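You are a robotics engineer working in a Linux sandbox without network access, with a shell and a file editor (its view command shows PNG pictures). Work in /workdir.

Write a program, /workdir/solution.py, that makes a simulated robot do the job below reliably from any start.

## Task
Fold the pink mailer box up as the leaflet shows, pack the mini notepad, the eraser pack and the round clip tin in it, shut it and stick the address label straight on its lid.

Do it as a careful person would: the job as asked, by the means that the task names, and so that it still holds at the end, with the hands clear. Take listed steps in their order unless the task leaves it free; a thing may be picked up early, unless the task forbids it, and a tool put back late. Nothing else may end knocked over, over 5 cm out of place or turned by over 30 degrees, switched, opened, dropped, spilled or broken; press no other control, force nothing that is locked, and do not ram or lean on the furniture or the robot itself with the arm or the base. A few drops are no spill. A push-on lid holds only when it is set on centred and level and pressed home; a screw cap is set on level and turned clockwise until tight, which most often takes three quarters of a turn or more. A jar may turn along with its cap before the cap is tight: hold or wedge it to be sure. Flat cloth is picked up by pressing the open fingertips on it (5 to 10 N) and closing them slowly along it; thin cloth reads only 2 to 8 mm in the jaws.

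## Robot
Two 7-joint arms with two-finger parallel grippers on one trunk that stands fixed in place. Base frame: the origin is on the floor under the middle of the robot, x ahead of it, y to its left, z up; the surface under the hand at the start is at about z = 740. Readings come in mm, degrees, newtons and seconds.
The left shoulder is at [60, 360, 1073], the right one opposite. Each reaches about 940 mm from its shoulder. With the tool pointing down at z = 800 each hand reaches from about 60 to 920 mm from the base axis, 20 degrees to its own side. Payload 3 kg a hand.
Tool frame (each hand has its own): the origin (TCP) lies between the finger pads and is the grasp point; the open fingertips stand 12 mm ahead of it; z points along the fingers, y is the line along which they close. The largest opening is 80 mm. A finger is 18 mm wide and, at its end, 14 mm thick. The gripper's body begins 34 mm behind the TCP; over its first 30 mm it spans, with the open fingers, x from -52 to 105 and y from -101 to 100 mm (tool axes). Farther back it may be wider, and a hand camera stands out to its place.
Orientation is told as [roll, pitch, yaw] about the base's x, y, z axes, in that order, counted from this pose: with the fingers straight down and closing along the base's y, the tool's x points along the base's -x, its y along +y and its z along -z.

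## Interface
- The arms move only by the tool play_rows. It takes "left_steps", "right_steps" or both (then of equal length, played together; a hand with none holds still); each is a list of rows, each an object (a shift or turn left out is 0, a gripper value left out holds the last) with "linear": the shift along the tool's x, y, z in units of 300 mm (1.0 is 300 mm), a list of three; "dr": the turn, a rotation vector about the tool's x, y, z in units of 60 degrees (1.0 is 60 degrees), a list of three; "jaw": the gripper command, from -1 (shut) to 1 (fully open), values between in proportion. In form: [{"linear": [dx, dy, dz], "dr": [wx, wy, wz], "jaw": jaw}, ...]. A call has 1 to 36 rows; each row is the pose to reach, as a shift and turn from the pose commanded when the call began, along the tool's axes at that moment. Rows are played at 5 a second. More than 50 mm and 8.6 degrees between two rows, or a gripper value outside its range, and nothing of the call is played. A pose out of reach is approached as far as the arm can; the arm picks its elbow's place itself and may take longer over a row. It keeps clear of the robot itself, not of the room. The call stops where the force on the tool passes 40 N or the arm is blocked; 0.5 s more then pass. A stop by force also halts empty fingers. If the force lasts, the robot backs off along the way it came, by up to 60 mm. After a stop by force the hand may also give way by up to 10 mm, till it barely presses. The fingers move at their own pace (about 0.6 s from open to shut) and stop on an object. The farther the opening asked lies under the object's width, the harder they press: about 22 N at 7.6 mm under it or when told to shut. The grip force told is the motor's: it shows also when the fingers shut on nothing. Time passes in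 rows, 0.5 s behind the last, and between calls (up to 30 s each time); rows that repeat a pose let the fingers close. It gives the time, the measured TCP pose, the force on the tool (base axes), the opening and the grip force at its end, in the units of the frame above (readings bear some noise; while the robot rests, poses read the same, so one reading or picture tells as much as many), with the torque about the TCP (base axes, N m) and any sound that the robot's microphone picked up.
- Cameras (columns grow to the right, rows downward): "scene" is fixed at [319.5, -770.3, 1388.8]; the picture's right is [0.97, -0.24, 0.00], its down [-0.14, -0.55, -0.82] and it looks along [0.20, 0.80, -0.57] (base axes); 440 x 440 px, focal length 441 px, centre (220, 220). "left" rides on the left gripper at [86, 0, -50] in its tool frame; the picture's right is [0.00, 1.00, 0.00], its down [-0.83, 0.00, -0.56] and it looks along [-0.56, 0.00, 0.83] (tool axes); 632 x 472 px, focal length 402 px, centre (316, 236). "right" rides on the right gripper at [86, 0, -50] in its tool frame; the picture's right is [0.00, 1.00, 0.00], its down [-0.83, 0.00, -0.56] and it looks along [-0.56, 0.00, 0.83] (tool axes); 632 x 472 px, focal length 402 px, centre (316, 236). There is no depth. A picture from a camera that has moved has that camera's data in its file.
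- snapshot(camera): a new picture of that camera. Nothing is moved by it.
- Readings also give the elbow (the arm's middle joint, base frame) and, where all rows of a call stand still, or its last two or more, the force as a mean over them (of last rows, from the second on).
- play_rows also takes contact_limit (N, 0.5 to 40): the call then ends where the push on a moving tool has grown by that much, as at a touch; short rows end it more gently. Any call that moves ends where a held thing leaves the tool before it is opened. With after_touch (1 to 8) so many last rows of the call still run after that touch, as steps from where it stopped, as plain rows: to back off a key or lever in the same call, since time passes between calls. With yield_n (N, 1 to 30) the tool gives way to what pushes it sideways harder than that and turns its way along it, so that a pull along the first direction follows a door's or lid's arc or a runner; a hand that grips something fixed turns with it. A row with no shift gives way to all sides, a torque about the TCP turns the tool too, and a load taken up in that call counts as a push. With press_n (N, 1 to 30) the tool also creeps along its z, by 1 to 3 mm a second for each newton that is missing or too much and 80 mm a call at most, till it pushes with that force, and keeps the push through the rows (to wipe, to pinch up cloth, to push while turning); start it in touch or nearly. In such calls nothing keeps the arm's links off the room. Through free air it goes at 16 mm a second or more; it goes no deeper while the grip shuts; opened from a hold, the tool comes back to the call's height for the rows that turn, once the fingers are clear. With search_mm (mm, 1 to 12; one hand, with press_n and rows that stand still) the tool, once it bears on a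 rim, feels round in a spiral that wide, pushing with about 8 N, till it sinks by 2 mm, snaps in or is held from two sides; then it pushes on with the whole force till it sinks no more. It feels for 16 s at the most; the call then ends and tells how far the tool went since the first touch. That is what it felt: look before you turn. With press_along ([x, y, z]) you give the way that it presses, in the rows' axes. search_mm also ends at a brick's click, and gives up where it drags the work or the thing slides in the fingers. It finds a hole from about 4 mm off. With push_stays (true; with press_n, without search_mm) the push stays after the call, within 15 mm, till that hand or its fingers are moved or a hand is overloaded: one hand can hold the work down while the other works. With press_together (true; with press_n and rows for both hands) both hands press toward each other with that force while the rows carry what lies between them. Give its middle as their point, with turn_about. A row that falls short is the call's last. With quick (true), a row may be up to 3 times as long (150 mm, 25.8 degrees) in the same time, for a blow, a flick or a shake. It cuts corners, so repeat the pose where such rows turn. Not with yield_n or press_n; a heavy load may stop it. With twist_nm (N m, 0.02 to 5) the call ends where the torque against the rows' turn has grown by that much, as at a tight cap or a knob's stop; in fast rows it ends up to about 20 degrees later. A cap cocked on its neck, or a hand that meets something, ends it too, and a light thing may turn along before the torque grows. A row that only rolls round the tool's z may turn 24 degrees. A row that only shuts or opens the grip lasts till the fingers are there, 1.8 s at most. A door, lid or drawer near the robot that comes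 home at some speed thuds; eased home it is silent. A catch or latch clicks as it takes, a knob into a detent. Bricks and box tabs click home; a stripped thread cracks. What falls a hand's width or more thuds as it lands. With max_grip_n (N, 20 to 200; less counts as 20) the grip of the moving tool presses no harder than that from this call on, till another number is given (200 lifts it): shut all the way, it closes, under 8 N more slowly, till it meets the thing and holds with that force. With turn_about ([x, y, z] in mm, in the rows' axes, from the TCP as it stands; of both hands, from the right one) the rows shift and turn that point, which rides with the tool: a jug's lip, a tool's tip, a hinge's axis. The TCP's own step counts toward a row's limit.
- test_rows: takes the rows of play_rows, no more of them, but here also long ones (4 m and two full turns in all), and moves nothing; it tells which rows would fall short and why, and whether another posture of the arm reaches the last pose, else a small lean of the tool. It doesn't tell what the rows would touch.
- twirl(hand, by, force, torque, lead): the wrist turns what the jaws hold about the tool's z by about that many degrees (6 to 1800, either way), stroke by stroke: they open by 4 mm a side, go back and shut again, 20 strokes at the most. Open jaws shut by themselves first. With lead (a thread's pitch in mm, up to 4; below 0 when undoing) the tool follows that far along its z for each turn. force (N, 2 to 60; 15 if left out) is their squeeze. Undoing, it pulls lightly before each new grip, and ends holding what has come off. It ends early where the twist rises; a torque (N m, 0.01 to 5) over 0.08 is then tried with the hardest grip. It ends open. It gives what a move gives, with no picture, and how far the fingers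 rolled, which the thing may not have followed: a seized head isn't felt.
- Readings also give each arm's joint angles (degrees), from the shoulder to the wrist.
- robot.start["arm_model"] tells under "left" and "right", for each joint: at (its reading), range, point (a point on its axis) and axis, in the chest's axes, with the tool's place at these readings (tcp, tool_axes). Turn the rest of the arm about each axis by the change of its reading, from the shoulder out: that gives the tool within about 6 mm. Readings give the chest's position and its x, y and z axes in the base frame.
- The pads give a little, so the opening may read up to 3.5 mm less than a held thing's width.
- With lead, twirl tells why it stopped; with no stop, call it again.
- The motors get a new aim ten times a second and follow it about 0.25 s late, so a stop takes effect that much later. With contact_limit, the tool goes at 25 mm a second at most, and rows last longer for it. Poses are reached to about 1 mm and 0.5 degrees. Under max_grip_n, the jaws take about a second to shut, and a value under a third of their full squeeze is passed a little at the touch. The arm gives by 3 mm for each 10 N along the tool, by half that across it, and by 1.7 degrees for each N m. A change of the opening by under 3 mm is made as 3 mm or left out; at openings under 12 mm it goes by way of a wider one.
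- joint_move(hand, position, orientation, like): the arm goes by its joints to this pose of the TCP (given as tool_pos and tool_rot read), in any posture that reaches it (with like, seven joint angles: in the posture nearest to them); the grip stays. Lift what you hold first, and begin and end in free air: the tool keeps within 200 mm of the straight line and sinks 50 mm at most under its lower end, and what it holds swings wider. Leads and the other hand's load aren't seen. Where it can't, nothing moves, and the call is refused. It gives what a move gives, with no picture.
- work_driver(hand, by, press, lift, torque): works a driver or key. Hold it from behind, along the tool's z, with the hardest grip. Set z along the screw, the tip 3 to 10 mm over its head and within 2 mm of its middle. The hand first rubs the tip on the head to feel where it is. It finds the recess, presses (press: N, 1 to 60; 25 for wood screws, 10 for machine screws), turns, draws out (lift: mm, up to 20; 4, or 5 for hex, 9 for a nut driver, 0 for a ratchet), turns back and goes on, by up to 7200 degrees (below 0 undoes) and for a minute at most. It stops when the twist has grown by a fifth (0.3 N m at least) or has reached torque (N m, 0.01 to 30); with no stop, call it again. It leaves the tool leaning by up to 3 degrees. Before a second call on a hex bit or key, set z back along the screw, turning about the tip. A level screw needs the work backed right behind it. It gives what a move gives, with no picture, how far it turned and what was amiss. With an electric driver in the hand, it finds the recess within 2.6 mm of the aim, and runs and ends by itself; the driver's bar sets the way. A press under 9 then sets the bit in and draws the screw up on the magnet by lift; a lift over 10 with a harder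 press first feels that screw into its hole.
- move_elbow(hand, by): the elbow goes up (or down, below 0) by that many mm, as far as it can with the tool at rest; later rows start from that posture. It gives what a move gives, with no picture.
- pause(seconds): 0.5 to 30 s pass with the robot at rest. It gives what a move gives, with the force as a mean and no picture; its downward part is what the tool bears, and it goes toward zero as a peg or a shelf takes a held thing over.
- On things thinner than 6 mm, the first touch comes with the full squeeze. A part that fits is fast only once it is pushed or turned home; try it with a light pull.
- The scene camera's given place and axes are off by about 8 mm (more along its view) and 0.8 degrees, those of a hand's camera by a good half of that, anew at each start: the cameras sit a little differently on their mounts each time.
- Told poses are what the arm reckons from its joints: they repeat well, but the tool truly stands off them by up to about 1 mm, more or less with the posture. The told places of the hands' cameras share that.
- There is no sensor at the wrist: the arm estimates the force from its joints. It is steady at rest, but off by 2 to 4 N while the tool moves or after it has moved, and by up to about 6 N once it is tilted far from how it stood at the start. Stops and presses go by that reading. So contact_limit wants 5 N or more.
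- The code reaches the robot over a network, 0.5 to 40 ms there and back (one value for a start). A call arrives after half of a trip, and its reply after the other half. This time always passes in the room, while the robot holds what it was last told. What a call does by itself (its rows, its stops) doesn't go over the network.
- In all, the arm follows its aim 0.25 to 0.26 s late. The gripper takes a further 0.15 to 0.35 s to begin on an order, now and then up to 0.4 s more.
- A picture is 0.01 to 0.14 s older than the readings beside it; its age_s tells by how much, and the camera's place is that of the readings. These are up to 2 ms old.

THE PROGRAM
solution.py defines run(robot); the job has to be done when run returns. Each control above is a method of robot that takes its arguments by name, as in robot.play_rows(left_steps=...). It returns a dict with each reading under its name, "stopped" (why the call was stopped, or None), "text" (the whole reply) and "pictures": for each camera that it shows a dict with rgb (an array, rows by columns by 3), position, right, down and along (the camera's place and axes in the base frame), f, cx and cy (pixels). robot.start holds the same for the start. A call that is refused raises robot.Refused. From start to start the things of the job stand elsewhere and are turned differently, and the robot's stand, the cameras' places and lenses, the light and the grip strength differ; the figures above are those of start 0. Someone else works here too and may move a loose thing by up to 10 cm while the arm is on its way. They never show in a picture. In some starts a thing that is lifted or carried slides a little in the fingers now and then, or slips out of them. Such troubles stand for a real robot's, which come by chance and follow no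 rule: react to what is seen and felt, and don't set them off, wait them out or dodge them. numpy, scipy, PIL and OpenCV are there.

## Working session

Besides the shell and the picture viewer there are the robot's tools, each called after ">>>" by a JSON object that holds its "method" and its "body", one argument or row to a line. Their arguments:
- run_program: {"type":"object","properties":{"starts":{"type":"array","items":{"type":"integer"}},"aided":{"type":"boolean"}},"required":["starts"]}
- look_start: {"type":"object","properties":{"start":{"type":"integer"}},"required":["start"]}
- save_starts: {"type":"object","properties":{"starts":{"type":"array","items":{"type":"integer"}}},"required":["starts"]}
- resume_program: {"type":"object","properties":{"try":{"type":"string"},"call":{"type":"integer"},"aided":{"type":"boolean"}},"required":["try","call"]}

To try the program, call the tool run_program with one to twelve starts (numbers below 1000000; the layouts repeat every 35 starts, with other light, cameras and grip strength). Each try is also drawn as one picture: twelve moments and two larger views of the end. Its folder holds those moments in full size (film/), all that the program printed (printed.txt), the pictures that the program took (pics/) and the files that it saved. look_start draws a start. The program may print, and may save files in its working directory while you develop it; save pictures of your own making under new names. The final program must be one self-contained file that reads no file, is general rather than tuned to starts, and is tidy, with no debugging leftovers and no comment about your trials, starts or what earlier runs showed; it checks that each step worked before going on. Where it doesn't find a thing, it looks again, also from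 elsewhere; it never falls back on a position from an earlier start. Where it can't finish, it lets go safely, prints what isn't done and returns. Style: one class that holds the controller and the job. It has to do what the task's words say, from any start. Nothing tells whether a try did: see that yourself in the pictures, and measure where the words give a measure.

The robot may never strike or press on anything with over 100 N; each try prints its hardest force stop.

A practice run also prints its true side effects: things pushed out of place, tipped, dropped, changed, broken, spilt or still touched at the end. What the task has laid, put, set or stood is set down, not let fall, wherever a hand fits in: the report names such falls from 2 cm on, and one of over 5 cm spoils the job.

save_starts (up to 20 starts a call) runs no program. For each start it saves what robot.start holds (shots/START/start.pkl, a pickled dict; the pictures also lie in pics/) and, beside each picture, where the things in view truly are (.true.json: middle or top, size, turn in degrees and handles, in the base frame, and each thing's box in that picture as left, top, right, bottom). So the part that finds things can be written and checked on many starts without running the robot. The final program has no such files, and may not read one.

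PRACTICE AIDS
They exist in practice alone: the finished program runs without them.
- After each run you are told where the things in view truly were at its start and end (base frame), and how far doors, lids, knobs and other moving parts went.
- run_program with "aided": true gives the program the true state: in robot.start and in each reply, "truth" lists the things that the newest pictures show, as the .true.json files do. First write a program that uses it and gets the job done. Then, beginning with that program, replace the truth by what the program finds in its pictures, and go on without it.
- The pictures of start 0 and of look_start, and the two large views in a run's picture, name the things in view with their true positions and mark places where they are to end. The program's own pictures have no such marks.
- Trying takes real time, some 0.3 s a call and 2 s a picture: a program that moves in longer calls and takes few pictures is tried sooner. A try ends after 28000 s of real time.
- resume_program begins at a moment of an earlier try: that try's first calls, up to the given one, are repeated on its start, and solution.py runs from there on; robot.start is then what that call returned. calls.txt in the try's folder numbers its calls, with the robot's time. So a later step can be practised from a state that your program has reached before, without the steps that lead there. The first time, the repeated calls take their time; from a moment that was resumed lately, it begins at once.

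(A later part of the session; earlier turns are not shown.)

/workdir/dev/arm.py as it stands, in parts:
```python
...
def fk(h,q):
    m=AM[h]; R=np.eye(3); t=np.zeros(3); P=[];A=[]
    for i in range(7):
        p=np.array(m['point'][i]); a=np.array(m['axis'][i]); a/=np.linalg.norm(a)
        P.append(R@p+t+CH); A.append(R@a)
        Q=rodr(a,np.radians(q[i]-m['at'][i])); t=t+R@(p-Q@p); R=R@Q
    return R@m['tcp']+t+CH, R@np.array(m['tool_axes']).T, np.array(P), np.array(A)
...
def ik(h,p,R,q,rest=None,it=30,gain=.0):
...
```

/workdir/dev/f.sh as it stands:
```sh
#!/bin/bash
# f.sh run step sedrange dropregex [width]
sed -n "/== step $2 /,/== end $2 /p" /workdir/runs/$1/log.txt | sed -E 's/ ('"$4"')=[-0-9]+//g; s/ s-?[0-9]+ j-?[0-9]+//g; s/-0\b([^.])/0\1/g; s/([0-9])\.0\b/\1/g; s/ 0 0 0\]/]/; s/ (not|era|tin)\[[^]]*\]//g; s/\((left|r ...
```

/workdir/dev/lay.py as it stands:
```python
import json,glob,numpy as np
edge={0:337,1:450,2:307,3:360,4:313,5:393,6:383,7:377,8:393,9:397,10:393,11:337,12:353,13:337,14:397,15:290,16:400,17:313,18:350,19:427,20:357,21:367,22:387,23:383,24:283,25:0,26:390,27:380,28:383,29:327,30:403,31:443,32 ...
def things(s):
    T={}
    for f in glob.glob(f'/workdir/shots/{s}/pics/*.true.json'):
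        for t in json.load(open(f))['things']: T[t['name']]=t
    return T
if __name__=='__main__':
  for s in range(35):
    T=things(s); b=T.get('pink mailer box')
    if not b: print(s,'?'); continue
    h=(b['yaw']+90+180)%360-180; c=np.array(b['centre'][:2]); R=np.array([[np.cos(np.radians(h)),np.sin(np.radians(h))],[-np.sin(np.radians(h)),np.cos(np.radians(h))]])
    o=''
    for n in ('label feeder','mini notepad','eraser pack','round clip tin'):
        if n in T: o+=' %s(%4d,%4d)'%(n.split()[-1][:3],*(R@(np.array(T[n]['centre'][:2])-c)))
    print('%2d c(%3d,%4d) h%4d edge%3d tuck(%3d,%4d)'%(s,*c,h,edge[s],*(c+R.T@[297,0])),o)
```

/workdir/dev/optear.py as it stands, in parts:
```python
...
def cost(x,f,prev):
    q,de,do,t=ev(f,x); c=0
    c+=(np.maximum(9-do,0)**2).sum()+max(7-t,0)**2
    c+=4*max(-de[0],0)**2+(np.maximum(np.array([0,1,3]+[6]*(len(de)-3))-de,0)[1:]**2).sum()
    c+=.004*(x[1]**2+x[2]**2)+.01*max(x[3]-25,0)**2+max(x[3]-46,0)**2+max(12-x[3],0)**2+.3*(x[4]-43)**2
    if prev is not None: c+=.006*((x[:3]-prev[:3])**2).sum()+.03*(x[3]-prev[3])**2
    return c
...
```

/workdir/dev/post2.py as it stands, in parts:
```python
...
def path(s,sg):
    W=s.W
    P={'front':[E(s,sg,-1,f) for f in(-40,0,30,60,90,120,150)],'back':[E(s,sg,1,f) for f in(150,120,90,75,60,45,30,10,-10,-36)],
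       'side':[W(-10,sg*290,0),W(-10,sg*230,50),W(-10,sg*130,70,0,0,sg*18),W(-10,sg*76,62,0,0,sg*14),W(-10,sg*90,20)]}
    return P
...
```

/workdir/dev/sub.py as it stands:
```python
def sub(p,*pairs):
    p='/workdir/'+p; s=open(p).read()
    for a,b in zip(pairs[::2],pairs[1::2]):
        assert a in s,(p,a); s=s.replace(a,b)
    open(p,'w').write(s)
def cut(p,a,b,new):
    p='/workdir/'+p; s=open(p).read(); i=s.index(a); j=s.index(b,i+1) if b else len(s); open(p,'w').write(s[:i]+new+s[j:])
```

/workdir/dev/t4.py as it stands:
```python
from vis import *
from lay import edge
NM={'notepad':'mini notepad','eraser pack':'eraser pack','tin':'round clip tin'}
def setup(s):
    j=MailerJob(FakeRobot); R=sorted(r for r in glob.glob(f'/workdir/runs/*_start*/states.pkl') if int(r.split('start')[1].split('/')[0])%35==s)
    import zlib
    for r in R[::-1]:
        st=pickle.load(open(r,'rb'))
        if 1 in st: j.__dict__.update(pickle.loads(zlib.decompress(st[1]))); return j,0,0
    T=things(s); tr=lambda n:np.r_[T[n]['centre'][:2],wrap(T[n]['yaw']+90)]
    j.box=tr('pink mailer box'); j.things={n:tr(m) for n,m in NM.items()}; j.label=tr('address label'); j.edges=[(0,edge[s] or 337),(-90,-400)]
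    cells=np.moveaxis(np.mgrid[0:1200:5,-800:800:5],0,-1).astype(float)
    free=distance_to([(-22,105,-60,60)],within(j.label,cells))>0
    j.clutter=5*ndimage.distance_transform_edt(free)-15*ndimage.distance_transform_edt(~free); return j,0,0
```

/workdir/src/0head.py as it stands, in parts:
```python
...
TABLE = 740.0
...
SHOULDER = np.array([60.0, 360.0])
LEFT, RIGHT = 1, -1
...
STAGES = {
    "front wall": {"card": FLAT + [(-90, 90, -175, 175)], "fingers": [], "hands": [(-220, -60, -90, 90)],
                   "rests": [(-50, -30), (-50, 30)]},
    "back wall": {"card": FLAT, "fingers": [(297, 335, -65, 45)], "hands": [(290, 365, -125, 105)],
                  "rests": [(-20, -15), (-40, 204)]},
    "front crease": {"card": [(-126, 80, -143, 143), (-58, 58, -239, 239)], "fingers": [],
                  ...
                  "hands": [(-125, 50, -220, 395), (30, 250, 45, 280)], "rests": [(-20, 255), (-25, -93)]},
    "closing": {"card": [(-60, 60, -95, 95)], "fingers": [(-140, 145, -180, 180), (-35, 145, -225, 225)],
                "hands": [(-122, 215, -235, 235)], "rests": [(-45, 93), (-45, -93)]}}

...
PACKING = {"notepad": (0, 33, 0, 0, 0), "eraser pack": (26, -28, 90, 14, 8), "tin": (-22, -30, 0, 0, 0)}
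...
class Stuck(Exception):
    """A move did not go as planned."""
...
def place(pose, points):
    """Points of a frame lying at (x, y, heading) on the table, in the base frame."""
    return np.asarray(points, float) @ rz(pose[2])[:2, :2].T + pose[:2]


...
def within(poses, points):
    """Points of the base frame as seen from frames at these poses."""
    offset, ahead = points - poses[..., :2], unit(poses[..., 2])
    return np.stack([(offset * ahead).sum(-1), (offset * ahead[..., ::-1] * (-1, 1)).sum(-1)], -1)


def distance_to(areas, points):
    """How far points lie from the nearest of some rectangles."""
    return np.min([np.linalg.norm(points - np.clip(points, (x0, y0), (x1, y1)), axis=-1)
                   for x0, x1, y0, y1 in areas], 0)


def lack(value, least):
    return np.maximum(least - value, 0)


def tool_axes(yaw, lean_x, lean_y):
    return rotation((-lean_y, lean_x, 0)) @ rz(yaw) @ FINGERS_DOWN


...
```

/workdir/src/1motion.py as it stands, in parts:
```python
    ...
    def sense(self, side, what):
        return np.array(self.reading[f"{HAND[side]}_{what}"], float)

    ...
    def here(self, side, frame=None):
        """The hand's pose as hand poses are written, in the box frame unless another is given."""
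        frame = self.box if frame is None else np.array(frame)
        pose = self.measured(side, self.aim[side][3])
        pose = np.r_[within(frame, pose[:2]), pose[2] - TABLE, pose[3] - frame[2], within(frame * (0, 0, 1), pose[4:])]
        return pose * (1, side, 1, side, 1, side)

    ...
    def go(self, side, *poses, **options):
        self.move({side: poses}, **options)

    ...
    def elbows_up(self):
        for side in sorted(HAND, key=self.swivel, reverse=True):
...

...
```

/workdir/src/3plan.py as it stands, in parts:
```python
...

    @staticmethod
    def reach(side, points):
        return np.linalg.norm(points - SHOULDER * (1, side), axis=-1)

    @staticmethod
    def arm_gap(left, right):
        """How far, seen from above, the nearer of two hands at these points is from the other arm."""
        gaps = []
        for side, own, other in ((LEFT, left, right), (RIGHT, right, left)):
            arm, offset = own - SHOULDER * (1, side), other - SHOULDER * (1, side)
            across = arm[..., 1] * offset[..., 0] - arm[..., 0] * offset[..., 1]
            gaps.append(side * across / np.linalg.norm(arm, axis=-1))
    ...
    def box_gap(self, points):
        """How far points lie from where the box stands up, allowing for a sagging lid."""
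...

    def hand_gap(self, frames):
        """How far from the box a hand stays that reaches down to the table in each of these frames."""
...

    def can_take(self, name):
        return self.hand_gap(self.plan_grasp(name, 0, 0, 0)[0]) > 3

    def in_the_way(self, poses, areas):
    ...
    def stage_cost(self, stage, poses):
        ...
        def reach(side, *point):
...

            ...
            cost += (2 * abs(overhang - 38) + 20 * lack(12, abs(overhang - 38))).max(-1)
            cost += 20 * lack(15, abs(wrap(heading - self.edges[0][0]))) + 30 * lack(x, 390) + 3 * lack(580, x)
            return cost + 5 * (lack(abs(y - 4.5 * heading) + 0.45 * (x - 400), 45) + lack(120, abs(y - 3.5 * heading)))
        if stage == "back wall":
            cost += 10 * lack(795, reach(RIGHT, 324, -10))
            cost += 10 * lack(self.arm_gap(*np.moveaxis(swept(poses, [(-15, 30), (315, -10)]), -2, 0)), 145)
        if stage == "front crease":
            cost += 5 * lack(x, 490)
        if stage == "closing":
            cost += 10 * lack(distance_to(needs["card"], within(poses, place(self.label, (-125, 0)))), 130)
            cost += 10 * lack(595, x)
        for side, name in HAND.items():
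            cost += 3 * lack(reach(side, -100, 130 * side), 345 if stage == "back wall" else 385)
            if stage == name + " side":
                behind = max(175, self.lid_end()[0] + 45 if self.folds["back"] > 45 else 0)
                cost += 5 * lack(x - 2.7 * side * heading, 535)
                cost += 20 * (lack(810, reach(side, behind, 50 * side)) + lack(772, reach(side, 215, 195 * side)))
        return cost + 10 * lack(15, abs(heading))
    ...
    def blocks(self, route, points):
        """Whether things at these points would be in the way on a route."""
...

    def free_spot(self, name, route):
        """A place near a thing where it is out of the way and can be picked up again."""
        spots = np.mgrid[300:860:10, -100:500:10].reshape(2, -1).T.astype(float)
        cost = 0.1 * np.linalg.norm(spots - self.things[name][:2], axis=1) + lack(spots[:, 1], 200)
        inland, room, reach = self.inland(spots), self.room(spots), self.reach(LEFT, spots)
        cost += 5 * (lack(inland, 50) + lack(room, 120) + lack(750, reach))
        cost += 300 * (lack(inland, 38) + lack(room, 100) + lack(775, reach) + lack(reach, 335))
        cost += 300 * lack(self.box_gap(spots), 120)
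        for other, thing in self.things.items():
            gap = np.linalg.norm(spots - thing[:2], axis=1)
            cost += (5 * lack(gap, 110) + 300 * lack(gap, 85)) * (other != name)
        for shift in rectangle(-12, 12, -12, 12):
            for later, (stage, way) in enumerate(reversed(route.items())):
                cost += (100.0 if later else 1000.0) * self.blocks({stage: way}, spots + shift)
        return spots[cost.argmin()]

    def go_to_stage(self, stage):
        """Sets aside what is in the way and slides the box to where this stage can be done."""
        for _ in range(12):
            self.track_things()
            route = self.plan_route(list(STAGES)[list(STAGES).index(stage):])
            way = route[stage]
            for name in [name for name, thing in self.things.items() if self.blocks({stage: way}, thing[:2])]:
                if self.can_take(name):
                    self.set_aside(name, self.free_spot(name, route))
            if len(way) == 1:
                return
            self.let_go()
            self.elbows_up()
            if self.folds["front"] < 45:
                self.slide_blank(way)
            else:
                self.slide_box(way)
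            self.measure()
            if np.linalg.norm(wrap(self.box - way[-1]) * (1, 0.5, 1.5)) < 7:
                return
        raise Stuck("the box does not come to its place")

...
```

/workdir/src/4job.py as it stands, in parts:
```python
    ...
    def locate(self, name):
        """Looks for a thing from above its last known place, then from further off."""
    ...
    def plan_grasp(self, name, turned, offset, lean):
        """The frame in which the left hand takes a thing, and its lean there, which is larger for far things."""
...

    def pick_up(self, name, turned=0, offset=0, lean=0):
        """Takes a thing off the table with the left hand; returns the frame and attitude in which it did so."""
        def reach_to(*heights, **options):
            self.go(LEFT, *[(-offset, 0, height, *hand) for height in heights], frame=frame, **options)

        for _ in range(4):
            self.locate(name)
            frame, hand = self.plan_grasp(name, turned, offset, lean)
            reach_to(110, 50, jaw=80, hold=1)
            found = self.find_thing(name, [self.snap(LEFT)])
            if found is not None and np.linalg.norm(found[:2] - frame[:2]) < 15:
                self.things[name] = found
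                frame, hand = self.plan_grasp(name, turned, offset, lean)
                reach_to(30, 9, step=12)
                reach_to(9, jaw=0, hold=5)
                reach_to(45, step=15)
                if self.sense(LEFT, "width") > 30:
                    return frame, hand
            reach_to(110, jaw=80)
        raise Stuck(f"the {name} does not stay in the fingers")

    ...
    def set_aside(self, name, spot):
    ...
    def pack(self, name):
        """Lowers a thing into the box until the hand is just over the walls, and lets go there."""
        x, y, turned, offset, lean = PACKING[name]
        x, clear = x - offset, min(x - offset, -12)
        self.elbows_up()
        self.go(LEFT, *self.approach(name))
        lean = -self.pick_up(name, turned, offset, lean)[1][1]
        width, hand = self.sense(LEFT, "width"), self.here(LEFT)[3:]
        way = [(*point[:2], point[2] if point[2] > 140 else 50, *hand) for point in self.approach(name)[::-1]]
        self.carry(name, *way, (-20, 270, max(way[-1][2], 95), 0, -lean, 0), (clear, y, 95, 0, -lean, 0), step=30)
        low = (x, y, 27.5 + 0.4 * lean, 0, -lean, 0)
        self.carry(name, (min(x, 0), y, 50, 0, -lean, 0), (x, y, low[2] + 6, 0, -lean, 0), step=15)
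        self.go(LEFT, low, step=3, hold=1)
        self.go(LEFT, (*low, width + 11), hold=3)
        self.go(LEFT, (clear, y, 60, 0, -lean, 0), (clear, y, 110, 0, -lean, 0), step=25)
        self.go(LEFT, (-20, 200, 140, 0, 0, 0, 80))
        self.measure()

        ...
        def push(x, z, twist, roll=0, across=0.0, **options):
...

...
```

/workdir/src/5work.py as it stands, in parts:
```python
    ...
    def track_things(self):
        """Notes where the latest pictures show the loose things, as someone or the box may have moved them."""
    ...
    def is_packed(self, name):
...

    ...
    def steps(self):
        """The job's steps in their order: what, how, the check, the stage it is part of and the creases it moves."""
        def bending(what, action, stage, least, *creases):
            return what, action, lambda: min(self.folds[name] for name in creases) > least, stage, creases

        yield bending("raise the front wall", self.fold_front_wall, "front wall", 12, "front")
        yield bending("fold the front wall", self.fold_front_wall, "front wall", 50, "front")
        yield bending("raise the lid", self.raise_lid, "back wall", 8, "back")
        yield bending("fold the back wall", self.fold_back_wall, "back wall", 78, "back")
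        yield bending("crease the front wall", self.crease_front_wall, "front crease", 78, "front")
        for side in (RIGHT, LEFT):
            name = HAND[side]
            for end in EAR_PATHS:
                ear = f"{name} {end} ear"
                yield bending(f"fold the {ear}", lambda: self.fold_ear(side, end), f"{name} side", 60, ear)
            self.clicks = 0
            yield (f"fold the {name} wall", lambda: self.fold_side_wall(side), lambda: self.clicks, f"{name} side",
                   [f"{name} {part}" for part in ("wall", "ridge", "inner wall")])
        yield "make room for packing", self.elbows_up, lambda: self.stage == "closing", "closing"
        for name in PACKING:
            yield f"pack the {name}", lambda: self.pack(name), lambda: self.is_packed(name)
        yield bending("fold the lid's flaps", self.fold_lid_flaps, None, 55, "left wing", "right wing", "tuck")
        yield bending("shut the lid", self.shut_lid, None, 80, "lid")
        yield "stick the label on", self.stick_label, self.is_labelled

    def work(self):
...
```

View /tmp/a.png

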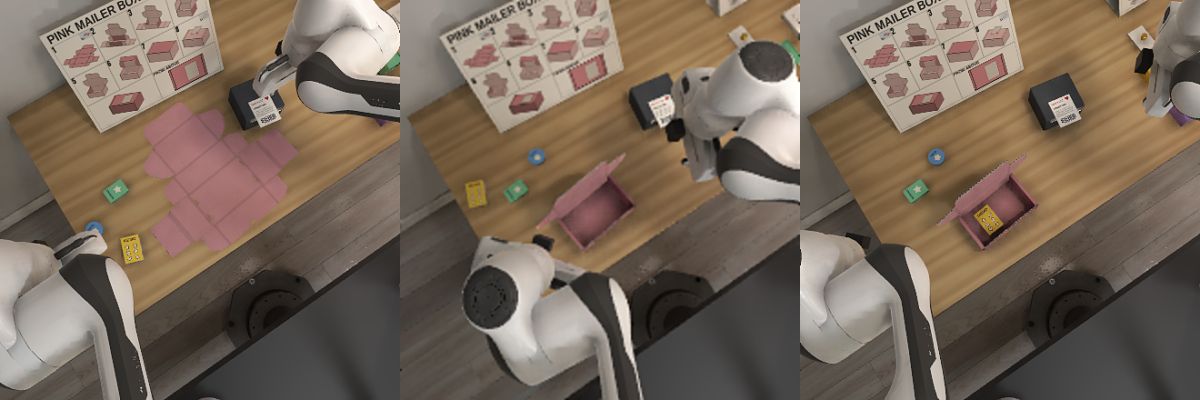

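```bash
cd /workdir; sed -n '/^PANELS/,/^$/p' src/0head.py | cut -c1-200; grep -n "PANELS" src/0head.py | head; cat > /tmp/fa.py <<'E'
import sys; sys.path.insert(0,'dev')
from vis import *
import arm
def case(tip,yaw,lean,box):
    p=np.r_[place(box,tip[:2]),TABLE+tip[2]]; R=tool_axes(box[2]+yaw,*place((0,0,box[2]),(lean,0)))
    q=np.array([2.5,-1.9,.5,120.9,0,61,2.9])
    for f in np.linspace(0,1,8):
        q,e,_=arm.ik('left',np.array([595,332,1070])*(1-f)+f*(p-12*R[:,2]),R,q)
    _,_,P,A=arm.fk('left',q)
    B=lambda x:np.r_[within(np.array(box),x[:2]),x[2]-TABLE].round()
    print(tip,lean,'err %.1f'%e,'elbow',B(P[3]),'wrist',B(P[5]),'j7',B(P[6]),q.round())
case((185,132,74),-2.6,-7.6,(534,89,7))
case((185,132,9),-2.6,-7.6,(534,89,7))
case((199,132,9),-2.6,0,(534,89,7))
case((275,101,10),0,0,(495,36,1))
case((265,222,10),0,0,(535,87,7))
E
python /tmp/fa.py
```

```text
PANELS = blank_panels()
OUTLINES = [along_outline(panel[3], 6.0) for panel in PANELS.values()]
BOUNDS = np.array([(panel[3].min(0) + 2, panel[3].max(0) - 2) for panel in PANELS.values()])

205:PANELS = blank_panels()
206:OUTLINES = [along_outline(panel[3], 6.0) for panel in PANELS.values()]
207:BOUNDS = np.array([(panel[3].min(0) + 2, panel[3].max(0) - 2) for panel in PANELS.values()])
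221:        self.folds = dict.fromkeys(list(PANELS)[1:], 0.0)
(185, 132, 74) -7.6 err 0.0 elbow [-199.  257.  546.] wrist [ 76. 167. 280.] j7 [170. 132. 185.] [  9.  35.   2. 110.  -7.  28.  21.]
(185, 132, 9) -7.6 err 0.0 elbow [-173.  248.  508.] wrist [ 76. 168. 215.] j7 [170. 132. 120.] [  9.  43.   1. 107.  -8.  23.  21.]
(199, 132, 9) 0 err 0.0 elbow [-162.  249.  491.] wrist [116. 160. 228.] j7 [199. 132. 121.] [ 8. 46.  2. 98. -2. 36. 16.]
(275, 101, 10) 0 err 0.0 elbow [-129.  243.  426.] wrist [192. 131. 229.] j7 [275. 101. 122.] [14. 59.  4. 73. -4. 48. 20.]
(265, 222, 10) 0 err 0.0 elbow [-139.  284.  456.] wrist [178. 235. 229.] j7 [265. 222. 122.] [ 2. 53.  0. 84. -0. 43.  9.]
```

```bash
cd /workdir; A='f|b|l|lbe|lfe|rbe|rfe|rw|rr|riw|rwg|lwg|lw|lr|liw|t'; grep -h "leant" runs/09[67]*/printed.txt runs/100*/printed.txt | cut -c1-120 | sort | uniq -c; dev/f.sh 100_start66 3 '1,30p' "$A" 210;  sed -n '/def touch_table/,/def crease_front_wall/p' src/4job.py
```

```text
      1   ! back_off 1609 the left wrist leant on something, up to 7 N
      1   ! measure 1569 the left wrist leant on something, up to 17 N
      1   ! measure 1569 the left wrist leant on something, up to 19 N
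      1   ! pick_up 1023 the left forearm leant on something, up to 22 N
      2   ! pick_up 1023 the left forearm leant on something, up to 24 N
      1   ! pick_up 1023 the left forearm leant on something, up to 28 N
      1   ! pick_up 1023 the left forearm leant on something, up to 32 N
      1   ! set_aside 1070 the left forearm leant on something, up to 6 N
step 3 raise the lid
b[533 -149 -12.3]1 f[533 -125 2.7]4 r[503 -29 7.7]9 l[543 -125 2.7]10 c[543 -125 2.7]1
set_swivel:384 l[6.3 563 229 12.3 0 0] F[1 0 -1] w79.4 g0 box[532 -149 -12]
set_swivel:407 l[-44 271 275 -60 -4.8 9] F[0 -1 0] w79.4 g0 box[532 -149 -12]
raise_lid:1160 l[-14.9 31 169 0 4.9 0] F[1 -1 -2] w65.5 g0 r[316 10.5 172 -2.9 -0.3 0] F[0 1 1] w47.8 g0 box[532 -149 -12]
raise_lid:1161 l[-13.7 30 14.5 0.4 4.8 0.3] F[0 0 -1] w65.5 g0 box[532 -149 -12]
raise_lid:1161 l[-14.7 30 4.8 0 4.9 0] F[1 -1 0] w65.5 g0 box[532 -149 -12]
raise_lid:1161 l[-13 28 3.2 0 4.3 0] F[-6 5 24] w65.8 g0 box[533 -150 -12]
raise_lid:1162 r[314 9.6 60 -2.9 0 0] F[0 3 0] w47.8 g0 box[533 -150 -12]
touch_table:1133 r[314 9.8 8.8 -2.9 0 0] F[1 3 1] w47.8 g0 box[533 -150 -12]
touch_table:1135 r[314 9.1 0.6 -2.9 0 0] F[1 2 2] w47.5 g0 box[533 -150 -12] row 10  touch
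press_edge:1143 r[315 9.7 0.8 -2.9 0 0] F[0 2 0] w47.8 g0 box[533 -150 -12]
press_edge:1144 r[310 10.2 1.5 -2.9 0 0] F[1 3 0] w47.8 g0 box[533 -150 -12] row 8  touch
press_edge:1147 r[309 10.5 0.6 -2.5 0 0] F[8 2 0] w47.8 g1 box[533 -150 -12]
raise_lid:1166 r[307 10.6 28 -3 0 0] F[6 1 0] w47.5 g0 box[533 -150 -12]
raise_lid:1167 r[307 9.6 21 -3 0.3 11.7] F[9 0 1] w47.8 g0 box[533 -150 -12]
raise_lid:1168 r[307 9.7 21 1.9 0 12.2] F[7 -2 0] w48 g0 box[533 -150 -12]
raise_lid:1169 r[304 9.9 42 3.3 0 11.8] F[6 -2 0] w48 g0 box[533 -150 -12]
raise_lid:1172 r[153 9.3 219 3.2 0 12.3] F[1 2 0] w47.5 g0 box[533 -150 -12]
raise_lid:1173 r[310 10.1 161 0 -0.3 0] F[0 2 2] w47.8 g0 box[533 -150 -12]
measure:1569 r[95 66 232 -37 -3.5 5.8] F[0 2 -1] w79.7 g0 box[534 -150 -12] the left wrist leant on something, up to 19 N row 9  arm was blocked (hand on something outside)
back_off:1609 l[-11.6 28 3.6 0 3.9 0] F[1 0 1] w79.7 g0 box[534 -151 -12]
back_off:1610 l[-11.6 28 3.6 0 3.9 0] F[1 0 1] w79.7 g0 box[534 -151 -12] left hand out of reach, approached as far as the arm can: row 1 (row 1: the arm would meet the other arm; short by 39 mm and 0 degrees)
back_off:1609 r[95 66 232 -37 -3.5 5.8] F[-1 2 0] w79.7 g0 box[534 -151 -12]
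back_off:1610 r[95 66 275 -37 -3.6 5.7] F[1 3 1] w79.7 g0 box[534 -151 -12]
park:342 r[88 277 274 -57 0 0.4] F[-1 0 1] w79.7 g0 box[534 -151 -12]
back_off:1609 l[-12.6 28 3.8 0 4 0] F[1 -1 2] w79.9 g0 box[534 -151 -12]
back_off:1610 l[-12 29 274 0 4.2 0] F[2 -1 -1] w79.9 g0 box[540 -152 -12]t25
park:342 l[-75 473 274 -33 0.3 0.3] F[1 0 -1] w79.9 g0 box[540 -152 -12]t25
measure:1569 l[-44 271 274 -60 -5.1 8.9] F[2 -1 -1] w79.9 g0 r[-44 98 274 -60 -4.9 8.6] F[0 2 0] w79.7 g0 box[540 -152 -12]t25
    def touch_table(self, side, pose):
        """Lowers the hand at a pose until a finger is on the table; returns by how much it stands over the pose."""
        if self.here(side)[2] > pose[2] + 9:
            self.go(side, pose + (0, 0, 8, 0, 0, 0), step=15)
        for depth in (3, 6):
            self.go(side, pose - (0, 0, depth, 0, 0, 0), step=1.2, contact_limit=5)
            if self.reading["stopped"]:
                break
        return self.here(side)[2] - pose[2]

    def press_edge(self, side, pose, direction):
        """From a pose just over the table, moves on until the finger presses against an edge of the blank."""
        ahead = np.r_[direction, 0, 0, 0]
        self.go(side, pose, hold=1)
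        self.go(side, pose + 16 * ahead, step=1.2, contact_limit=5)
        for _ in range(4):
            gone = (self.here(side) - pose) @ ahead
            self.go(side, pose + gone * ahead, hold=2, press_n=7, push=direction)
            if (self.here(side) - pose) @ ahead < gone + 3:
                return
        raise Stuck("the finger does not meet the edge of the blank")

    def raise_lid(self):
        """Presses a finger against the far edge of the blank and lifts lid and back wall by friction."""
        def push(x, z, twist, roll=0, across=0.0, **options):
            self.go(RIGHT, (x, 10 - across, z, twist, 0, roll), press_n=7, push=(-1, 0, 0), **options)
            return self.here(RIGHT)[[0, 2]]

        self.let_go()
        self.elbows_up()
        self.move({LEFT: [(-15, 30, 170, 0, 5, 0, 66)], RIGHT: [(315, 10, 170, -3, 0, 0, 48)]})
        self.hold_down(LEFT, (-15, 30, 4, 0, 5, 0), 22)
        self.go(RIGHT, (315, 10, 60, -3))
        z = self.touch_table(RIGHT, np.array((315, 10, 1, -3, 0, 0))) + 1.2
        self.press_edge(RIGHT, np.array((315, 10, z, -3, 0, 0)), (-1, 0, 0))
        x, z = self.here(RIGHT)[[0, 2]]
        x, z = push(x - 1.7, z + 27.5, -3, step=2.5)
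        x, z = push(x, z - 38 * sin(12), -3, 12, 0.6, swing=2.5)
        x, z = push(x, z, 3, 12, 0.6, swing=2)
        x, z = push(x - 3.8, z + 21.5, 3, 12, step=4)
        arc = [(x, z) - 239 * unit(12) + (239 + np.interp(angle, (14, 36), (0, 2.5))) * unit(angle)
               for angle in (16, 20, 25, 30, 36, 43, 50, 57, 64, 70)]
        self.go(RIGHT, *[(x, 10, z, 3, 0, 12) for x, z in arc], step=12, hold=12)
        self.go(RIGHT, *[(68.4 + 250 * cos(angle), 10, 245 * sin(angle) - 12, 3, 0, 12) for angle in (60, 50, 40)],
                (310, 10, 160), step=20)
        self.measure({"back": (24, 90)})

    def fold_back_wall(self):
        """Takes the raised lid over the top, and presses the back wall's crease so that it stays upright."""
        def behind(angle, radius, lean):
            x, z = (56.4, 1.5) + radius * unit(angle) + 1.5 * unit(angle - 90)
            return touching((x, 25, z), (9, 0), 0, lean, 10)

        self.let_go((0, 0, 130))
        self.hold_left_wall()
        start = min(self.folds["back"], 100)
        if start < 60:
            x, z = (56.4, 0) + 241 * unit(start)
            self.go(RIGHT, (x + 40, 40, 275, 0, 0, 12), (x + 35, 40, max(z - 27, 10), 0, 0, 12), jaw=0)
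        else:
            self.go(RIGHT, (0, 120, 290, 0, 0, 12), (150 + 241 * cos(start), 40, 290, 0, 0, 12), jaw=0)
        self.go(RIGHT, *[(66.4 + 241 * cos(angle), 40, max(241 * sin(angle) - 25, 10), 0, 0, 12)
                         for angle in np.linspace(start - 3, 100, 11)], step=15)
        self.go(RIGHT, behind(110, 215, 0), behind(120, 215, 0), behind(130, 200, 5), behind(128, 150, 22),
                behind(126, 90, 22), behind(124, 60, 22), step=15)
        self.go(RIGHT, behind(135, 60, 22), behind(146, 60, 22), step=3)
        self.go(RIGHT, behind(146, 60, 22), hold=22, press_n=29, push=(-sin(152), 0, cos(152)))
        self.go(RIGHT, behind(140, 60, 22), behind(125, 62, 22), behind(105, 64, 30), behind(90, 70, 32),
                behind(70, 80, 32), (150, 30, 200, 0, 10, 10), (150, 30, 290, 0, 0, 10), step=20)
        self.go(RIGHT, (0, 150, 290))
        self.measure({"back": (88, 110), "lid": (2, 30), "left back ear": (-18, 10), "right back ear": (-18, 10)})

    def hold_left_wall(self):
        self.elbows_up()
        if not self.holder:
            self.go(LEFT, (0, 195, 170, -90, 0, 18, 66))
            self.hold_down(LEFT, (0, 195, 5.5, -90, 0, 18))

    def crease_front_wall(self):
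```

```bash
cd /workdir; A='f|b|l|lbe|lfe|rbe|rfe|rw|rr|riw|rwg|lwg|lw|lr|liw|t'; grep -l "leant" runs/09[67]*/printed.txt runs/100*/printed.txt; dev/f.sh 100_start75 3 '1,60p' "$A" 230 | grep -n -B2 -A3 -m1 "meet the other"; grep -h -B1 -A1 "meet the other" runs/09[67]*/printed.txt runs/100*/printed.txt | cut -c1-170 | head -30; sed -n '/^def within/,/^def blank_panels/p' src/0head.py | head -60
```

```text
runs/100_start58/printed.txt
runs/100_start65/printed.txt
runs/100_start66/printed.txt
17-raise_lid:1168 r[268 9.3 19.5 3.2 0 12.1] F[0 0 0] w48 g0 box[489 -97 -3]
18-raise_lid:1169 r[253 9.7 41 3.2 0 12.1] F[0 2 -1] w48 g0 box[489 -97 -3]
19:raise_lid:1172 r[120 9.9 211 2.7 0 11.6] F[0 0 0] w48 g0 box[489 -97 -3] right hand out of reach, approached as far as the arm can: row 24 (row 24: the arm would meet the other arm; short by 3 mm and 0 degrees) right hand out of r
20-back_off:1609 l[-13.8 27 3.2 0 4.4 0] F[-5 0 19] w79.6 g0 box[489 -96 -3]
21-back_off:1610 l[-13.8 27 3.2 0 4.4 0] F[-5 0 19] w79.6 g0 box[489 -96 -3] left hand out of reach, approached as far as the arm can: row 1 (row 1: the arm would meet the other arm; short by 39 mm and 0 degrees)
22-back_off:1609 r[121 10.4 211 2.5 0 12] F[0 0 0] w68 g0 box[489 -96 -3]
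  ! set_aside 1070 the left forearm leant on something, up to 6 N
  ! set_aside 1073 left hand out of reach, approached as far as the arm can: row 2 (row 2: the arm would meet the other arm; short by 10.0 mm and 0.0 degrees)
fold the left front ear: a pose is out of reach
  ! back_off 1610 left hand out of reach, approached as far as the arm can: row 1 (row 1: the arm would meet the other arm; short by 35.0 mm and 0.0 degrees)
  step 9 fold the left front ear tries 0
--
raise the lid: stopped in row 9 (left hand): the arm was blocked (hand on something outside); the commanded pose is now the measured one
  ! back_off 1610 left hand out of reach, approached as far as the arm can: row 1 (row 1: the arm would meet the other arm; short by 39.0 mm and 0.0 degrees)
  ! measure 1569 the left wrist leant on something, up to 17 N
--
raise the lid: stopped in row 8 (left hand): the force on the tool passed its limit at 40 N (the readings are from after the stop); the commanded pose is now the measured
  ! back_off 1610 left hand out of reach, approached as far as the arm can: row 1 (row 1: the arm would meet the other arm; short by 39.0 mm and 0.0 degrees)
  ! back_off 1609 the left wrist leant on something, up to 7 N
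--
17 survey [677 -79 157] [0.5 395 -90 -346] [582 -452 18.4]
  ! raise_lid 1172 right hand out of reach, approached as far as the arm can: row 24 (row 24: the arm would meet the other arm; short by 3.0 mm and 0.0 degrees)
  ! raise_lid 1172 right hand out of reach, approached as far as the arm can: row 1 (row 1: the arm would meet the other arm; short by 12.0 mm and 0.0 degrees)
raise the lid: a pose is out of reach
  ! back_off 1610 left hand out of reach, approached as far as the arm can: row 1 (row 1: the arm would meet the other arm; short by 39.0 mm and 0.0 degrees)
  step 3 raise the lid tries 2
def within(poses, points):
    """Points of the base frame as seen from frames at these poses."""
    offset, ahead = points - poses[..., :2], unit(poses[..., 2])
    return np.stack([(offset * ahead).sum(-1), (offset * ahead[..., ::-1] * (-1, 1)).sum(-1)], -1)


def distance_to(areas, points):
    """How far points lie from the nearest of some rectangles."""
    return np.min([np.linalg.norm(points - np.clip(points, (x0, y0), (x1, y1)), axis=-1)
                   for x0, x1, y0, y1 in areas], 0)


def lack(value, least):
    return np.maximum(least - value, 0)


def tool_axes(yaw, lean_x, lean_y):
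    return rotation((-lean_y, lean_x, 0)) @ rz(yaw) @ FINGERS_DOWN


def attitude(axes, near):
    """Yaw (the one nearest to a given yaw) and lean of a tool with these axes."""
    lean = -axes[:2, 2] / max(np.linalg.norm(axes[:2, 2]), 1e-9) * np.degrees(np.arccos(np.clip(-axes[2, 2], -1, 1)))
    level = rotation((lean[1], -lean[0], 0)) @ axes @ FINGERS_DOWN
    return near + wrap(np.degrees(np.arctan2(level[1, 0], level[0, 0])) - near), *lean


def touching(point, corner, *hand):
    """The hand pose, with this yaw and lean, that puts a point of the fingertips (tool x, y) at a point."""
    return np.r_[point - tool_axes(*hand)[:, :2] @ corner, hand]


def rectangle(x0, x1, y0, y1):
    return [(x0, y0), (x1, y0), (x1, y1), (x0, y1)]


def mirrored(half):
    return half + [(x, -y) for x, y in half[::-1]]


def along_outline(corners, step):
    """Evenly spread points on a closed outline, and the direction of the outline at each."""
    corners = np.asarray(corners, float)
    points, directions = [], []
    for a, b in zip(corners, np.roll(corners, -1, 0)):
        length = np.linalg.norm(b - a)
        count = max(int(round(length / step)), 1)
        points += [a + (b - a) * (k + 0.5) / count for k in range(count)]
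        directions += [(b - a) / length] * count
    return np.array(points), np.array(directions)


def blank_panels():
```

```bash
cd /workdir; A='f|l|lbe|lfe|rbe|rfe|rw|rr|riw|rwg|lwg|lw|lr|liw|t'; dev/f.sh 100_start75 3 '1,200p' "$A" 130 | grep -E "press_edge|touch_table:1135|raise_lid:116[6-9]|^0\.|^1"; for r in runs/09[67]* runs/100*; do echo -n "$(grep -c 'raise_lid:1169' $r/log.txt) "; done
```

```text
touch_table:1135 r[315 10.1 0.6 -2.8 0 0] F[0 -1 0] w48 g0 box[489 -96 -3] row 10  touch
press_edge:1143 r[315 10.5 0.6 -2.8 0 0] F[-1 -1 1] w48 g0 box[489 -96 -3]
press_edge:1144 r[313 10.2 0.7 -2.8 0 0] F[0 -2 1] w48 g0 box[489 -96 -3] row 4  touch
press_edge:1147 r[311 10.1 0.7 -3.2 0 0] F[3 -1 0] w48 g0 box[489 -96 -3]
raise_lid:1166 r[289 10.1 28 -2.8 0 0] F[0 0 0] w48 g0 box[489 -97 -3]
raise_lid:1167 r[278 8.9 20 -3.3 0.3 12] F[0 0 0] w48 g0 box[489 -97 -3]
raise_lid:1168 r[268 9.3 19.5 3.2 0 12.1] F[0 0 0] w48 g0 box[489 -97 -3]
raise_lid:1169 r[253 9.7 41 3.2 0 12.1] F[0 2 -1] w48 g0 box[489 -97 -3]
0.94 [490 -96 -2.6] b=0 | true box[489 -96 -3] | err [1.1 0 0.4]
0.91 [513 -108 -7.9] | true box[512 -108 -8] | err [1.2 0 0]
touch_table:1135 r[314 9.2 0.5 -3.3 0 0] F[1 0 1] w48 g0 box[512 -108 -8] row 10  touch
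press_edge:1143 r[315 10 0.6 -2.8 0 0] F[0 0 0] w48 g0 box[512 -108 -8]
press_edge:1144 r[308 10.4 0.9 -2.4 -0.3 0] F[2 0 0] w48 g0 box[513 -108 -8] row 9  touch
press_edge:1147 r[308 10.8 1.8 -2.7 0 0.3] F[7 -1 -1] w48 g0 box[513 -108 -8]
raise_lid:1166 r[307 10.5 29 -3.3 0 -0.3] F[4 -2 1] w47.6 g0 b=3 box[513 -108 -8]
raise_lid:1167 r[307 9.2 21 -3 0 12] F[8 0 1] w47.6 g0 b=3 box[513 -108 -8]
raise_lid:1168 r[306 9.7 21 2.1 0 12.1] F[9 -2 1] w48 g1 b=3 box[512 -108 -8]
raise_lid:1169 r[303 9.8 42 3.3 0.6 11.9] F[6 -2 0] w48.4 g1 b=6 box[512 -108 -8]
0.79 [515 -109 -7.9] b=25 | true b=22 box[513 -109 -8] | err [1.8 0 0]
0 0 0 0 0 0 0 0 0 0 0 0 0 0 0 0 0 0 0 0 1 1 2 1 1 1 2 1 
```

```bash
cd /workdir; cp -r src bak/src_100; cat > /tmp/e.py <<'E'
import sys; sys.path.insert(0,'dev')
from sub import sub
sub('src/0head.py',
'''    "closing": {"card": [(-60, 60, -95, 95)], "fingers": [(-140, 145, -180, 180), (-35, 145, -225, 225)],
                "hands": [(-122, 215, -235, 235)], "rests": [(-45, 93), (-45, -93)]}}''',
'''    "packing": {"card": [(-60, 60, -95, 95)], "fingers": [(-140, 145, -180, 180), (-35, 145, -225, 225)],
                "hands": [(-122, 60, -145, 300)], "rests": [(-45, 93), (-45, -93)]},
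    "closing": {"card": [(-60, 60, -95, 95)], "fingers": [(-100, -60, -60, 60)],
                "hands": [(-122, 215, -235, 235)], "rests": [(-45, 93), (-45, -93)]}}''')
sub('src/3plan.py',
'''    def can_take(self, name):
        return self.hand_gap(self.plan_grasp(name, 0, 0, 0)[0]) > 3
''',
'''    @staticmethod
    def forearm_gap(poses, points):
        """How far from the upright lid of a box at these poses the left forearm stays when it reaches to points."""
        inward = (SHOULDER - points) / np.linalg.norm(SHOULDER - points, axis=-1, keepdims=True)
        return np.min([distance_to([(50, 80, -143, 143)], within(poses, points + length * inward))
                       for length in range(80, 261, 30)], 0)

    def can_take(self, name):
        behind_lid = self.folds["back"] > 45 and self.forearm_gap(self.box, self.things[name][:2]) < 35
        return not behind_lid and self.hand_gap(self.plan_grasp(name, 0, 0, 0)[0]) > 3
''',
'''        if stage == "closing":
            cost += 10 * lack(distance_to(''',
'''        if stage == "packing":
            cost += 4 * sum(lack(self.forearm_gap(poses, thing[:2]), 70) for thing in self.things.values())
            cost += 10 * (lack(740, reach(LEFT, 0, 0)) + lack(595, x))
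        if stage == "closing":
            cost += 10 * lack(distance_to(''',
'''    def free_spot(self, name, route):
        """A place near a thing where it is out of the way and can be picked up again."""''',
'''    def must_go(self, name, stage, way):
        """Whether a thing lies where the box would run into it on a way, or where it hinders the stage."""
        point = self.things[name][:2]
        gaps = distance_to(STAGES[stage]["card"], within(way, point))
        return gaps.min() < min(50, gaps[0] - 3) or self.blocks({stage: way[-1:]}, point)

    def free_spot(self, name, route):
        """A place near a thing where it is out of the way and can be picked up again, if there is one."""''',
'''        cost += 300 * lack(self.box_gap(spots), 120)
''',
'''        cost += 300 * lack(self.box_gap(spots), 120) + 2 * lack(self.forearm_gap(route["packing"][-1], spots), 70)
        if self.folds["back"] > 45:
            cost += 300 * lack(self.forearm_gap(self.box, spots), 35)
        if self.folds["front"] > 45:
            cost += 300 * lack(within(self.box, spots)[:, 1], 60)
''',
'''        return spots[cost.argmin()]
''',
'''        return spots[cost.argmin()] if cost.min() < 4000 else None
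''',
'''            for name in [name for name, thing in self.things.items() if self.blocks({stage: way}, thing[:2])]:
                if self.can_take(name):
                    self.set_aside(name, self.free_spot(name, route))
''',
'''            for name in [name for name in self.things if self.must_go(name, stage, way)]:
                spot = self.free_spot(name, route) if self.can_take(name) else None
                if spot is not None:
                    self.set_aside(name, spot)
''')
sub('src/4job.py',
'''            self.locate(name)
            frame, hand = self.plan_grasp(name, turned, offset, lean)
''',
'''            self.locate(name)
            if not self.can_take(name):
                raise Stuck(f"the {name} is out of reach beside the box")
            frame, hand = self.plan_grasp(name, turned, offset, lean)
''',
'''        for _ in range(4):
            gone = (self.here(side) - pose) @ ahead
            self.go(side, pose + gone * ahead, hold=2, press_n=7, push=direction)
            if (self.here(side) - pose) @ ahead < gone + 3:
''',
'''        for attempt in range(4):
            gone = (self.here(side) - pose) @ ahead
            self.go(side, pose + gone * ahead, hold=2, press_n=7, push=direction)
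            firm = attempt or np.linalg.norm(self.sense(side, "wrist_force")[:2]) > 4.5
            if firm and (self.here(side) - pose) @ ahead < gone + 3:
''',
'''        x, z = push(x - 3.8, z + 21.5, 3, 12, step=4)
''',
'''        x, z = push(x - 3.8, z + 21.5, 3, 12, step=4)
        if x < 285:
            raise Stuck("the finger has lost the edge of the blank")
''',
'''                (310, 10, 160), step=20)
''',
'''                (310, 10, 160), step=20)
        self.go(RIGHT, (200, 170, 250))
''')
sub('src/5work.py',
'''        yield "make room for packing", self.elbows_up, lambda: self.stage == "closing", "closing"
        for name in PACKING:
            yield f"pack the {name}", lambda: self.pack(name), lambda: self.is_packed(name)
        yield bending("fold the lid's flaps", self.fold_lid_flaps, None, 55, "left wing", "right wing", "tuck")
''',
'''        for name in PACKING:
            yield f"pack the {name}", lambda: self.pack(name), lambda: self.is_packed(name), "packing"
            del self.things[name]
        yield "make room for closing", self.elbows_up, lambda: self.stage == "closing", "closing"
        yield bending("fold the lid's flaps", self.fold_lid_flaps, None, 55, "left wing", "right wing", "tuck")
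''')
E
python /tmp/e.py; cat dev/build.py; cat dev/*harness*.py 2>/dev/null | head -5; ls dev
```

```text
"""build.py final | truth|vision [last_step] [run step]"""
import os,sys,glob,pickle,base64,zlib,py_compile
src=lambda pat:''.join(open(f).read() for f in sorted(glob.glob('/workdir/src/'+pat)))
a=sys.argv[1:]
if a[0]=='final': s=src('*.py')
else:
    st=[]
    for r,k in zip(a[2::2],a[3::2]):
        raw=pickle.load(open(f'/workdir/runs/{r}/states.pkl','rb'))[int(k)]; st.append(base64.b64encode(raw).decode())
        print('resume',r,'at call',pickle.loads(zlib.decompress(raw))['n'])
    s=src('[0-8]*.py')+f"\nMODE={a[0]!r}; LAST={a[1] if len(a)>1 else 99}; STATE={st!r}\n"+open('/workdir/dev/job1.py').readline()+open('/workdir/dev/devjob.py').read()
if a[0]!='final' and os.environ.get('EXP'): s+=open('/workdir/dev/'+os.environ['EXP']).read()
open('/workdir/solution.py','w').write(s); py_compile.compile('/workdir/solution.py',doraise=True)
arm.py
barm.py
build.py
cast.py
chk2.py
chkear.py
cl.py
col.py
devjob.py
dry.py
dry2.py
ds.sh
e1.py
e2.py
e3.py
e4.py
f.sh
fe.py
fl.py
fork.py
fv.py
geo.py
job1.py
l.sh
lab.py
lab2.py
lab3.py
latch.py
latch2.py
lay.py
lib0.py
lib1.py
maps.py
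mk.sh
mont.py
o.png
optear.py
optear2.py
optear3.py
ortho.py
ov.py
p.sh
paths.py
post.py
post2.py
post3.py
post4.py
post5.py
q.sh
sb.py
sheet.py
slide.py
st.py
sub.py
sv.py
sweep.py
t1.py
t2.py
t3.py
t4.py
t5.py
t6.py
tr.py
vis.py
```

```bash
cd /workdir; cat > /tmp/e.py <<'E'
import sys; sys.path.insert(0,'dev')
from sub import sub
sub('src/3plan.py',
'''            cost += 4 * sum(lack(self.forearm_gap(poses, thing[:2]), 70) for thing in self.things.values())
''',
'''            for gap in [self.forearm_gap(poses, thing[:2]) for thing in self.things.values()]:
                cost += 3 * lack(gap, 70) + 30 * lack(gap, 42)
''')
sub('src/4job.py',
'''            self.locate(name)
            if not self.can_take(name):
                raise Stuck(f"the {name} is out of reach beside the box")
            frame, hand''',
'''            self.locate(name)
            self.check_access(name)
            frame, hand''',
'''    def pick_up(self, name, turned=0''',
'''    def check_access(self, name):
        if not self.can_take(name):
            raise Stuck(f"the {name} is out of reach, so close to the box")

    def pick_up(self, name, turned=0''',
'''        x, clear = x - offset, min(x - offset, -12)
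        self.elbows_up()
''',
'''        x, clear = x - offset, min(x - offset, -12)
        self.track_things()
        self.check_access(name)
        self.elbows_up()
''')
E
python /tmp/e.py; grep -n -A32 "def work" dev/devjob.py | cut -c1-220; grep -n "things" dev/devjob.py | cut -c1-200
```

```text
17:KEEP = 'box folds camera_error wood things label edges clutter holder aim clicks stage awkward'.split()
52:        rec = dict(n=[(v['n'], v['name'], v['position']) for v in views], box=s.box.copy(), folds=dict(s.folds), loose=dict(loose or {}), err=s.camera_error, wood=s.wood, k=s.k, things=dict(s.thing
62:            s.things.update({n: np.r_[T[m]['centre'][:2], T[m]['yaw'] + 90] for n, m in TN.items() if m in T and n != 'label'})
```

```bash
cd /workdir; sed -n '17,200p' dev/devjob.py | grep -v "^\s*$" | sed -n '38,120p' | cut -c1-240
```

```text
        for v in views: T.update(v['truth'])
        q = 1
        if MODE != 'truth': q = super().fit(views, loose)
        if T and any(tname(n) not in T for n in loose or {}) or T and 'pink mailer box' not in T:
            s.robot.snapshot(camera='scene'); T.update(s.robot.fresh)
        rec['truth'] = T; s.fits.append(rec); _pickle.dump(s.fits, open('fits.pkl', 'wb'))
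        if T and MODE == 'truth':
            s.box = s.tbox(); s.folds.update({n: T[tname(n)]['now'] for n in s.folds if tname(n) in T})
            s.things.update({n: np.r_[T[m]['centre'][:2], T[m]['yaw'] + 90] for n, m in TN.items() if m in T and n != 'label'})
        if MODE == 'truth': s.log('fit', s.angles(T))
        else: s.log('fit %.2f' % q, fm(s.box), *['%s=%.0f' % (short(n), s.folds[n]) for n in loose or {}], '| true', s.angles(T), '| err', fm(wrap(s.box - s.tbox())) if s.tbox() is not None else '')
        s.T = T; return q
    def survey(s):
        if not STATE: super().survey(); s.say('survey', fm(s.box), fm(np.ravel(s.edges)), fm(s.label))
    def plan_route(s, stages):
        r = super().plan_route(stages); s.log('route', *[k[0] + fm(w[-1]) + str(len(w)) for k, w in list(r.items())[::-1]]); return r
    def achieve(s, what, action, done, *a, **k):
        s.k += 1
        if s.k < s.first: return
        if s.k > s.last: raise Unfinished('(dev stop)')
        s.states[s.k] = _zlib.compress(_pickle.dumps(dict({n: getattr(s, n) for n in KEEP if hasattr(s, n)}, k=s.k, n=s.robot.n))); _pickle.dump(s.states, open('states.pkl', 'wb'))
        s.log('== step', s.k, what); s.tries = 0; s.T = {}
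        def act(): s.tries += 1; action()
        try: super().achieve(what, act, done, *a, **k)
        finally:
            s.log('== end', s.k, s.angles(s.T))
            if s.tries != 1: print('  step', s.k, what, 'tries', s.tries)
    def back_off(s):
        if s.k <= s.last: s.robot.snapshot(camera='scene'); super().back_off()
def run(robot):
    j = Dev(robot)
    try: j.work()
    except Exception: print(_tb.format_exc()[-900:])
    print('end t=%.0f step %d' % (j.robot.t, j.k))
```

```bash
cd /workdir; python - <<'E'
import sys; sys.path.insert(0,'dev')
from sub import sub
sub('dev/devjob.py',"        if s.k < s.first: return\n","        if s.k < s.first:\n            if what.startswith('pack the'): s.things.setdefault(what[9:], np.zeros(3))\n            return\n")
E
sed -n '18,36p' dev/devjob.py | cut -c1-260; (KIN=0 python dev/dry.py 23 30 31 $(seq 0 14) > /tmp/d1.txt 2>&1 &) ; (KIN=0 python dev/dry.py $(seq 15 22) $(seq 24 29) 32 33 34 > /tmp/d2.txt 2>&1 &); A='f|b|l|lbe|lfe|rbe|rfe|rw|rr|riw|rwg|lwg|lw|lr|liw|t'; sed -n '/== step 15 /,$p' runs/100_start66/log.txt | grep -n -E "left the|fit|back_off" | head -8 | cut -c1-200
```

```text
class Dev(MailerJob):
    def __init__(s, robot):
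        super().__init__(Proxy(robot)); s.logf = open('log.txt', 'w'); s.k = 0; s.fits = []; s.first = 0; s.states = {}
        if STATE:
            d = min([_pickle.loads(_zlib.decompress(_b64.b64decode(x))) for x in STATE], key=lambda d: sum(np.linalg.norm(d['aim'][h][:3] - s.aim[h][:3]) for h in HAND)); s.first = d.pop('k'); s.robot.n = d.pop('n'); s.__dict__.update(d)
    @property
    def last(s): return LAST if LAST > 0 else s.first - LAST
    def log(s, *a): print('%.0f' % s.robot.t, *a, file=s.logf, flush=True)
    def say(s, *a): print('%.0f' % s.robot.t, *a); s.log('##', *a)
    def tbox(s):
        t = s.robot.truth.get('pink mailer box'); return t and np.r_[t['centre'][:2], wrap(t['yaw'] + 90)]
    def angles(s, T):
        o = ['%s=%.0f' % (short(n), T[tname(n)]['now']) for n in s.folds if tname(n) in T and abs(T[tname(n)]['now']) > 1.5]
        if 'pink mailer box' in T: o.append('box' + fm(s.tbox()) + ('t%d' % T['pink mailer box']['tilt'] if T['pink mailer box']['tilt'] else ''))
        for n, m in TN.items():
            if s.tbox() is not None and m in T and (n == 'label' and s.folds['lid'] > 45 or n != 'label' and T[m]['centre'][2] > 749):
                o.append(n[:3] + fm(np.r_[within(s.tbox(), np.array(T[m]['centre'][:2])), T[m]['centre'][2] - 740, wrap(T[m]['yaw'] + 90 - s.tbox()[2], 180), T[m]['tilt']]))
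        return ' '.join(o)
    def follow(s, paths, *a, **k):
12:966 #490 pack:1086 l[-22 91 95 -0 0 -0.3] F[2.0 -0 -0] w0.0 g16 s-4 j10 f=91 b=90 lbe=90 lw=90 lr=88 liw=91 rr=89 box[541 -90 2.0] not[0 32 11.0 0 0] era[24 -24 11.0 89 0] row 7 (left hand): the he
13:968 #492 back_off:1610 l[-22 90 275 -0 0 -0.3] F[2.0 -1.0 -1.0] w0.0 g17 s-2 j12 lbe=90 lw=90 lr=88 liw=91 rw=90 rr=89 box[541 -90 2.0] not[0 32 11.0 0 0] era[24 -24 11.0 89 0]
15:972 #494 back_off:1609 r[-29 156 276 -59 -5.4 9.2] F[1.0 2.0 0] w79.4 g0 s2 j8 f=91 b=90 lr=88 liw=91 rw=90 rr=89 box[541 -90 2.0] not[0 32 11.0 0 0] era[24 -24 11.0 89 0]
18:975 fit 0.96 [540 -89 1.4] | true lw=90 lr=88 rbe=90 rw=90 rr=89 riw=90 box[541 -90 2.0] not[0 32 11.0 0 0] era[24 -24 11.0 89 0] | err [-0.8 0.6 -0.6]
22:984 #504 back_off:1609 l[-14.1 134 70 -1.8 -0.9 2.5] F[0 -0 5.0] w79.4 g0 s-5 j12 f=91 b=90 lbe=90 lfe=90 lw=90 lr=92 liw=88 box[542 -92 2.0] not[0 32 11.0 0 0] era[25 -24 11.0 89 0]
23:985 #505 back_off:1610 l[-14.6 130 275 -1.7 -0.9 1.5] F[1.0 -2.0 1.0] w79.4 g0 s-1 j16 lfe=90 lw=90 lr=92 liw=88 rw=90 rr=89 box[542 -92 2.0] not[0 32 11.0 1.0 0] era[25 -24 11.0 89 0]
25:989 #507 back_off:1609 r[-22 154 275 -60 -5.1 8.7] F[1.0 3.0 2.0] w79.4 g0 s2 j8 f=91 b=90 lr=92 rw=90 rr=89 riw=90 box[542 -92 2.0] not[0 32 11.0 1.0 0] era[25 -24 11.0 89 0]
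28:992 fit 0.88 [543 -92 1.7] | true lw=90 lr=92 rbe=90 rw=90 rr=89 riw=90 box[542 -92 2.0] not[0 32 11.0 1.0 0] era[25 -24 11.0 89 0] | err [0.6 0.3 -0.3]
```

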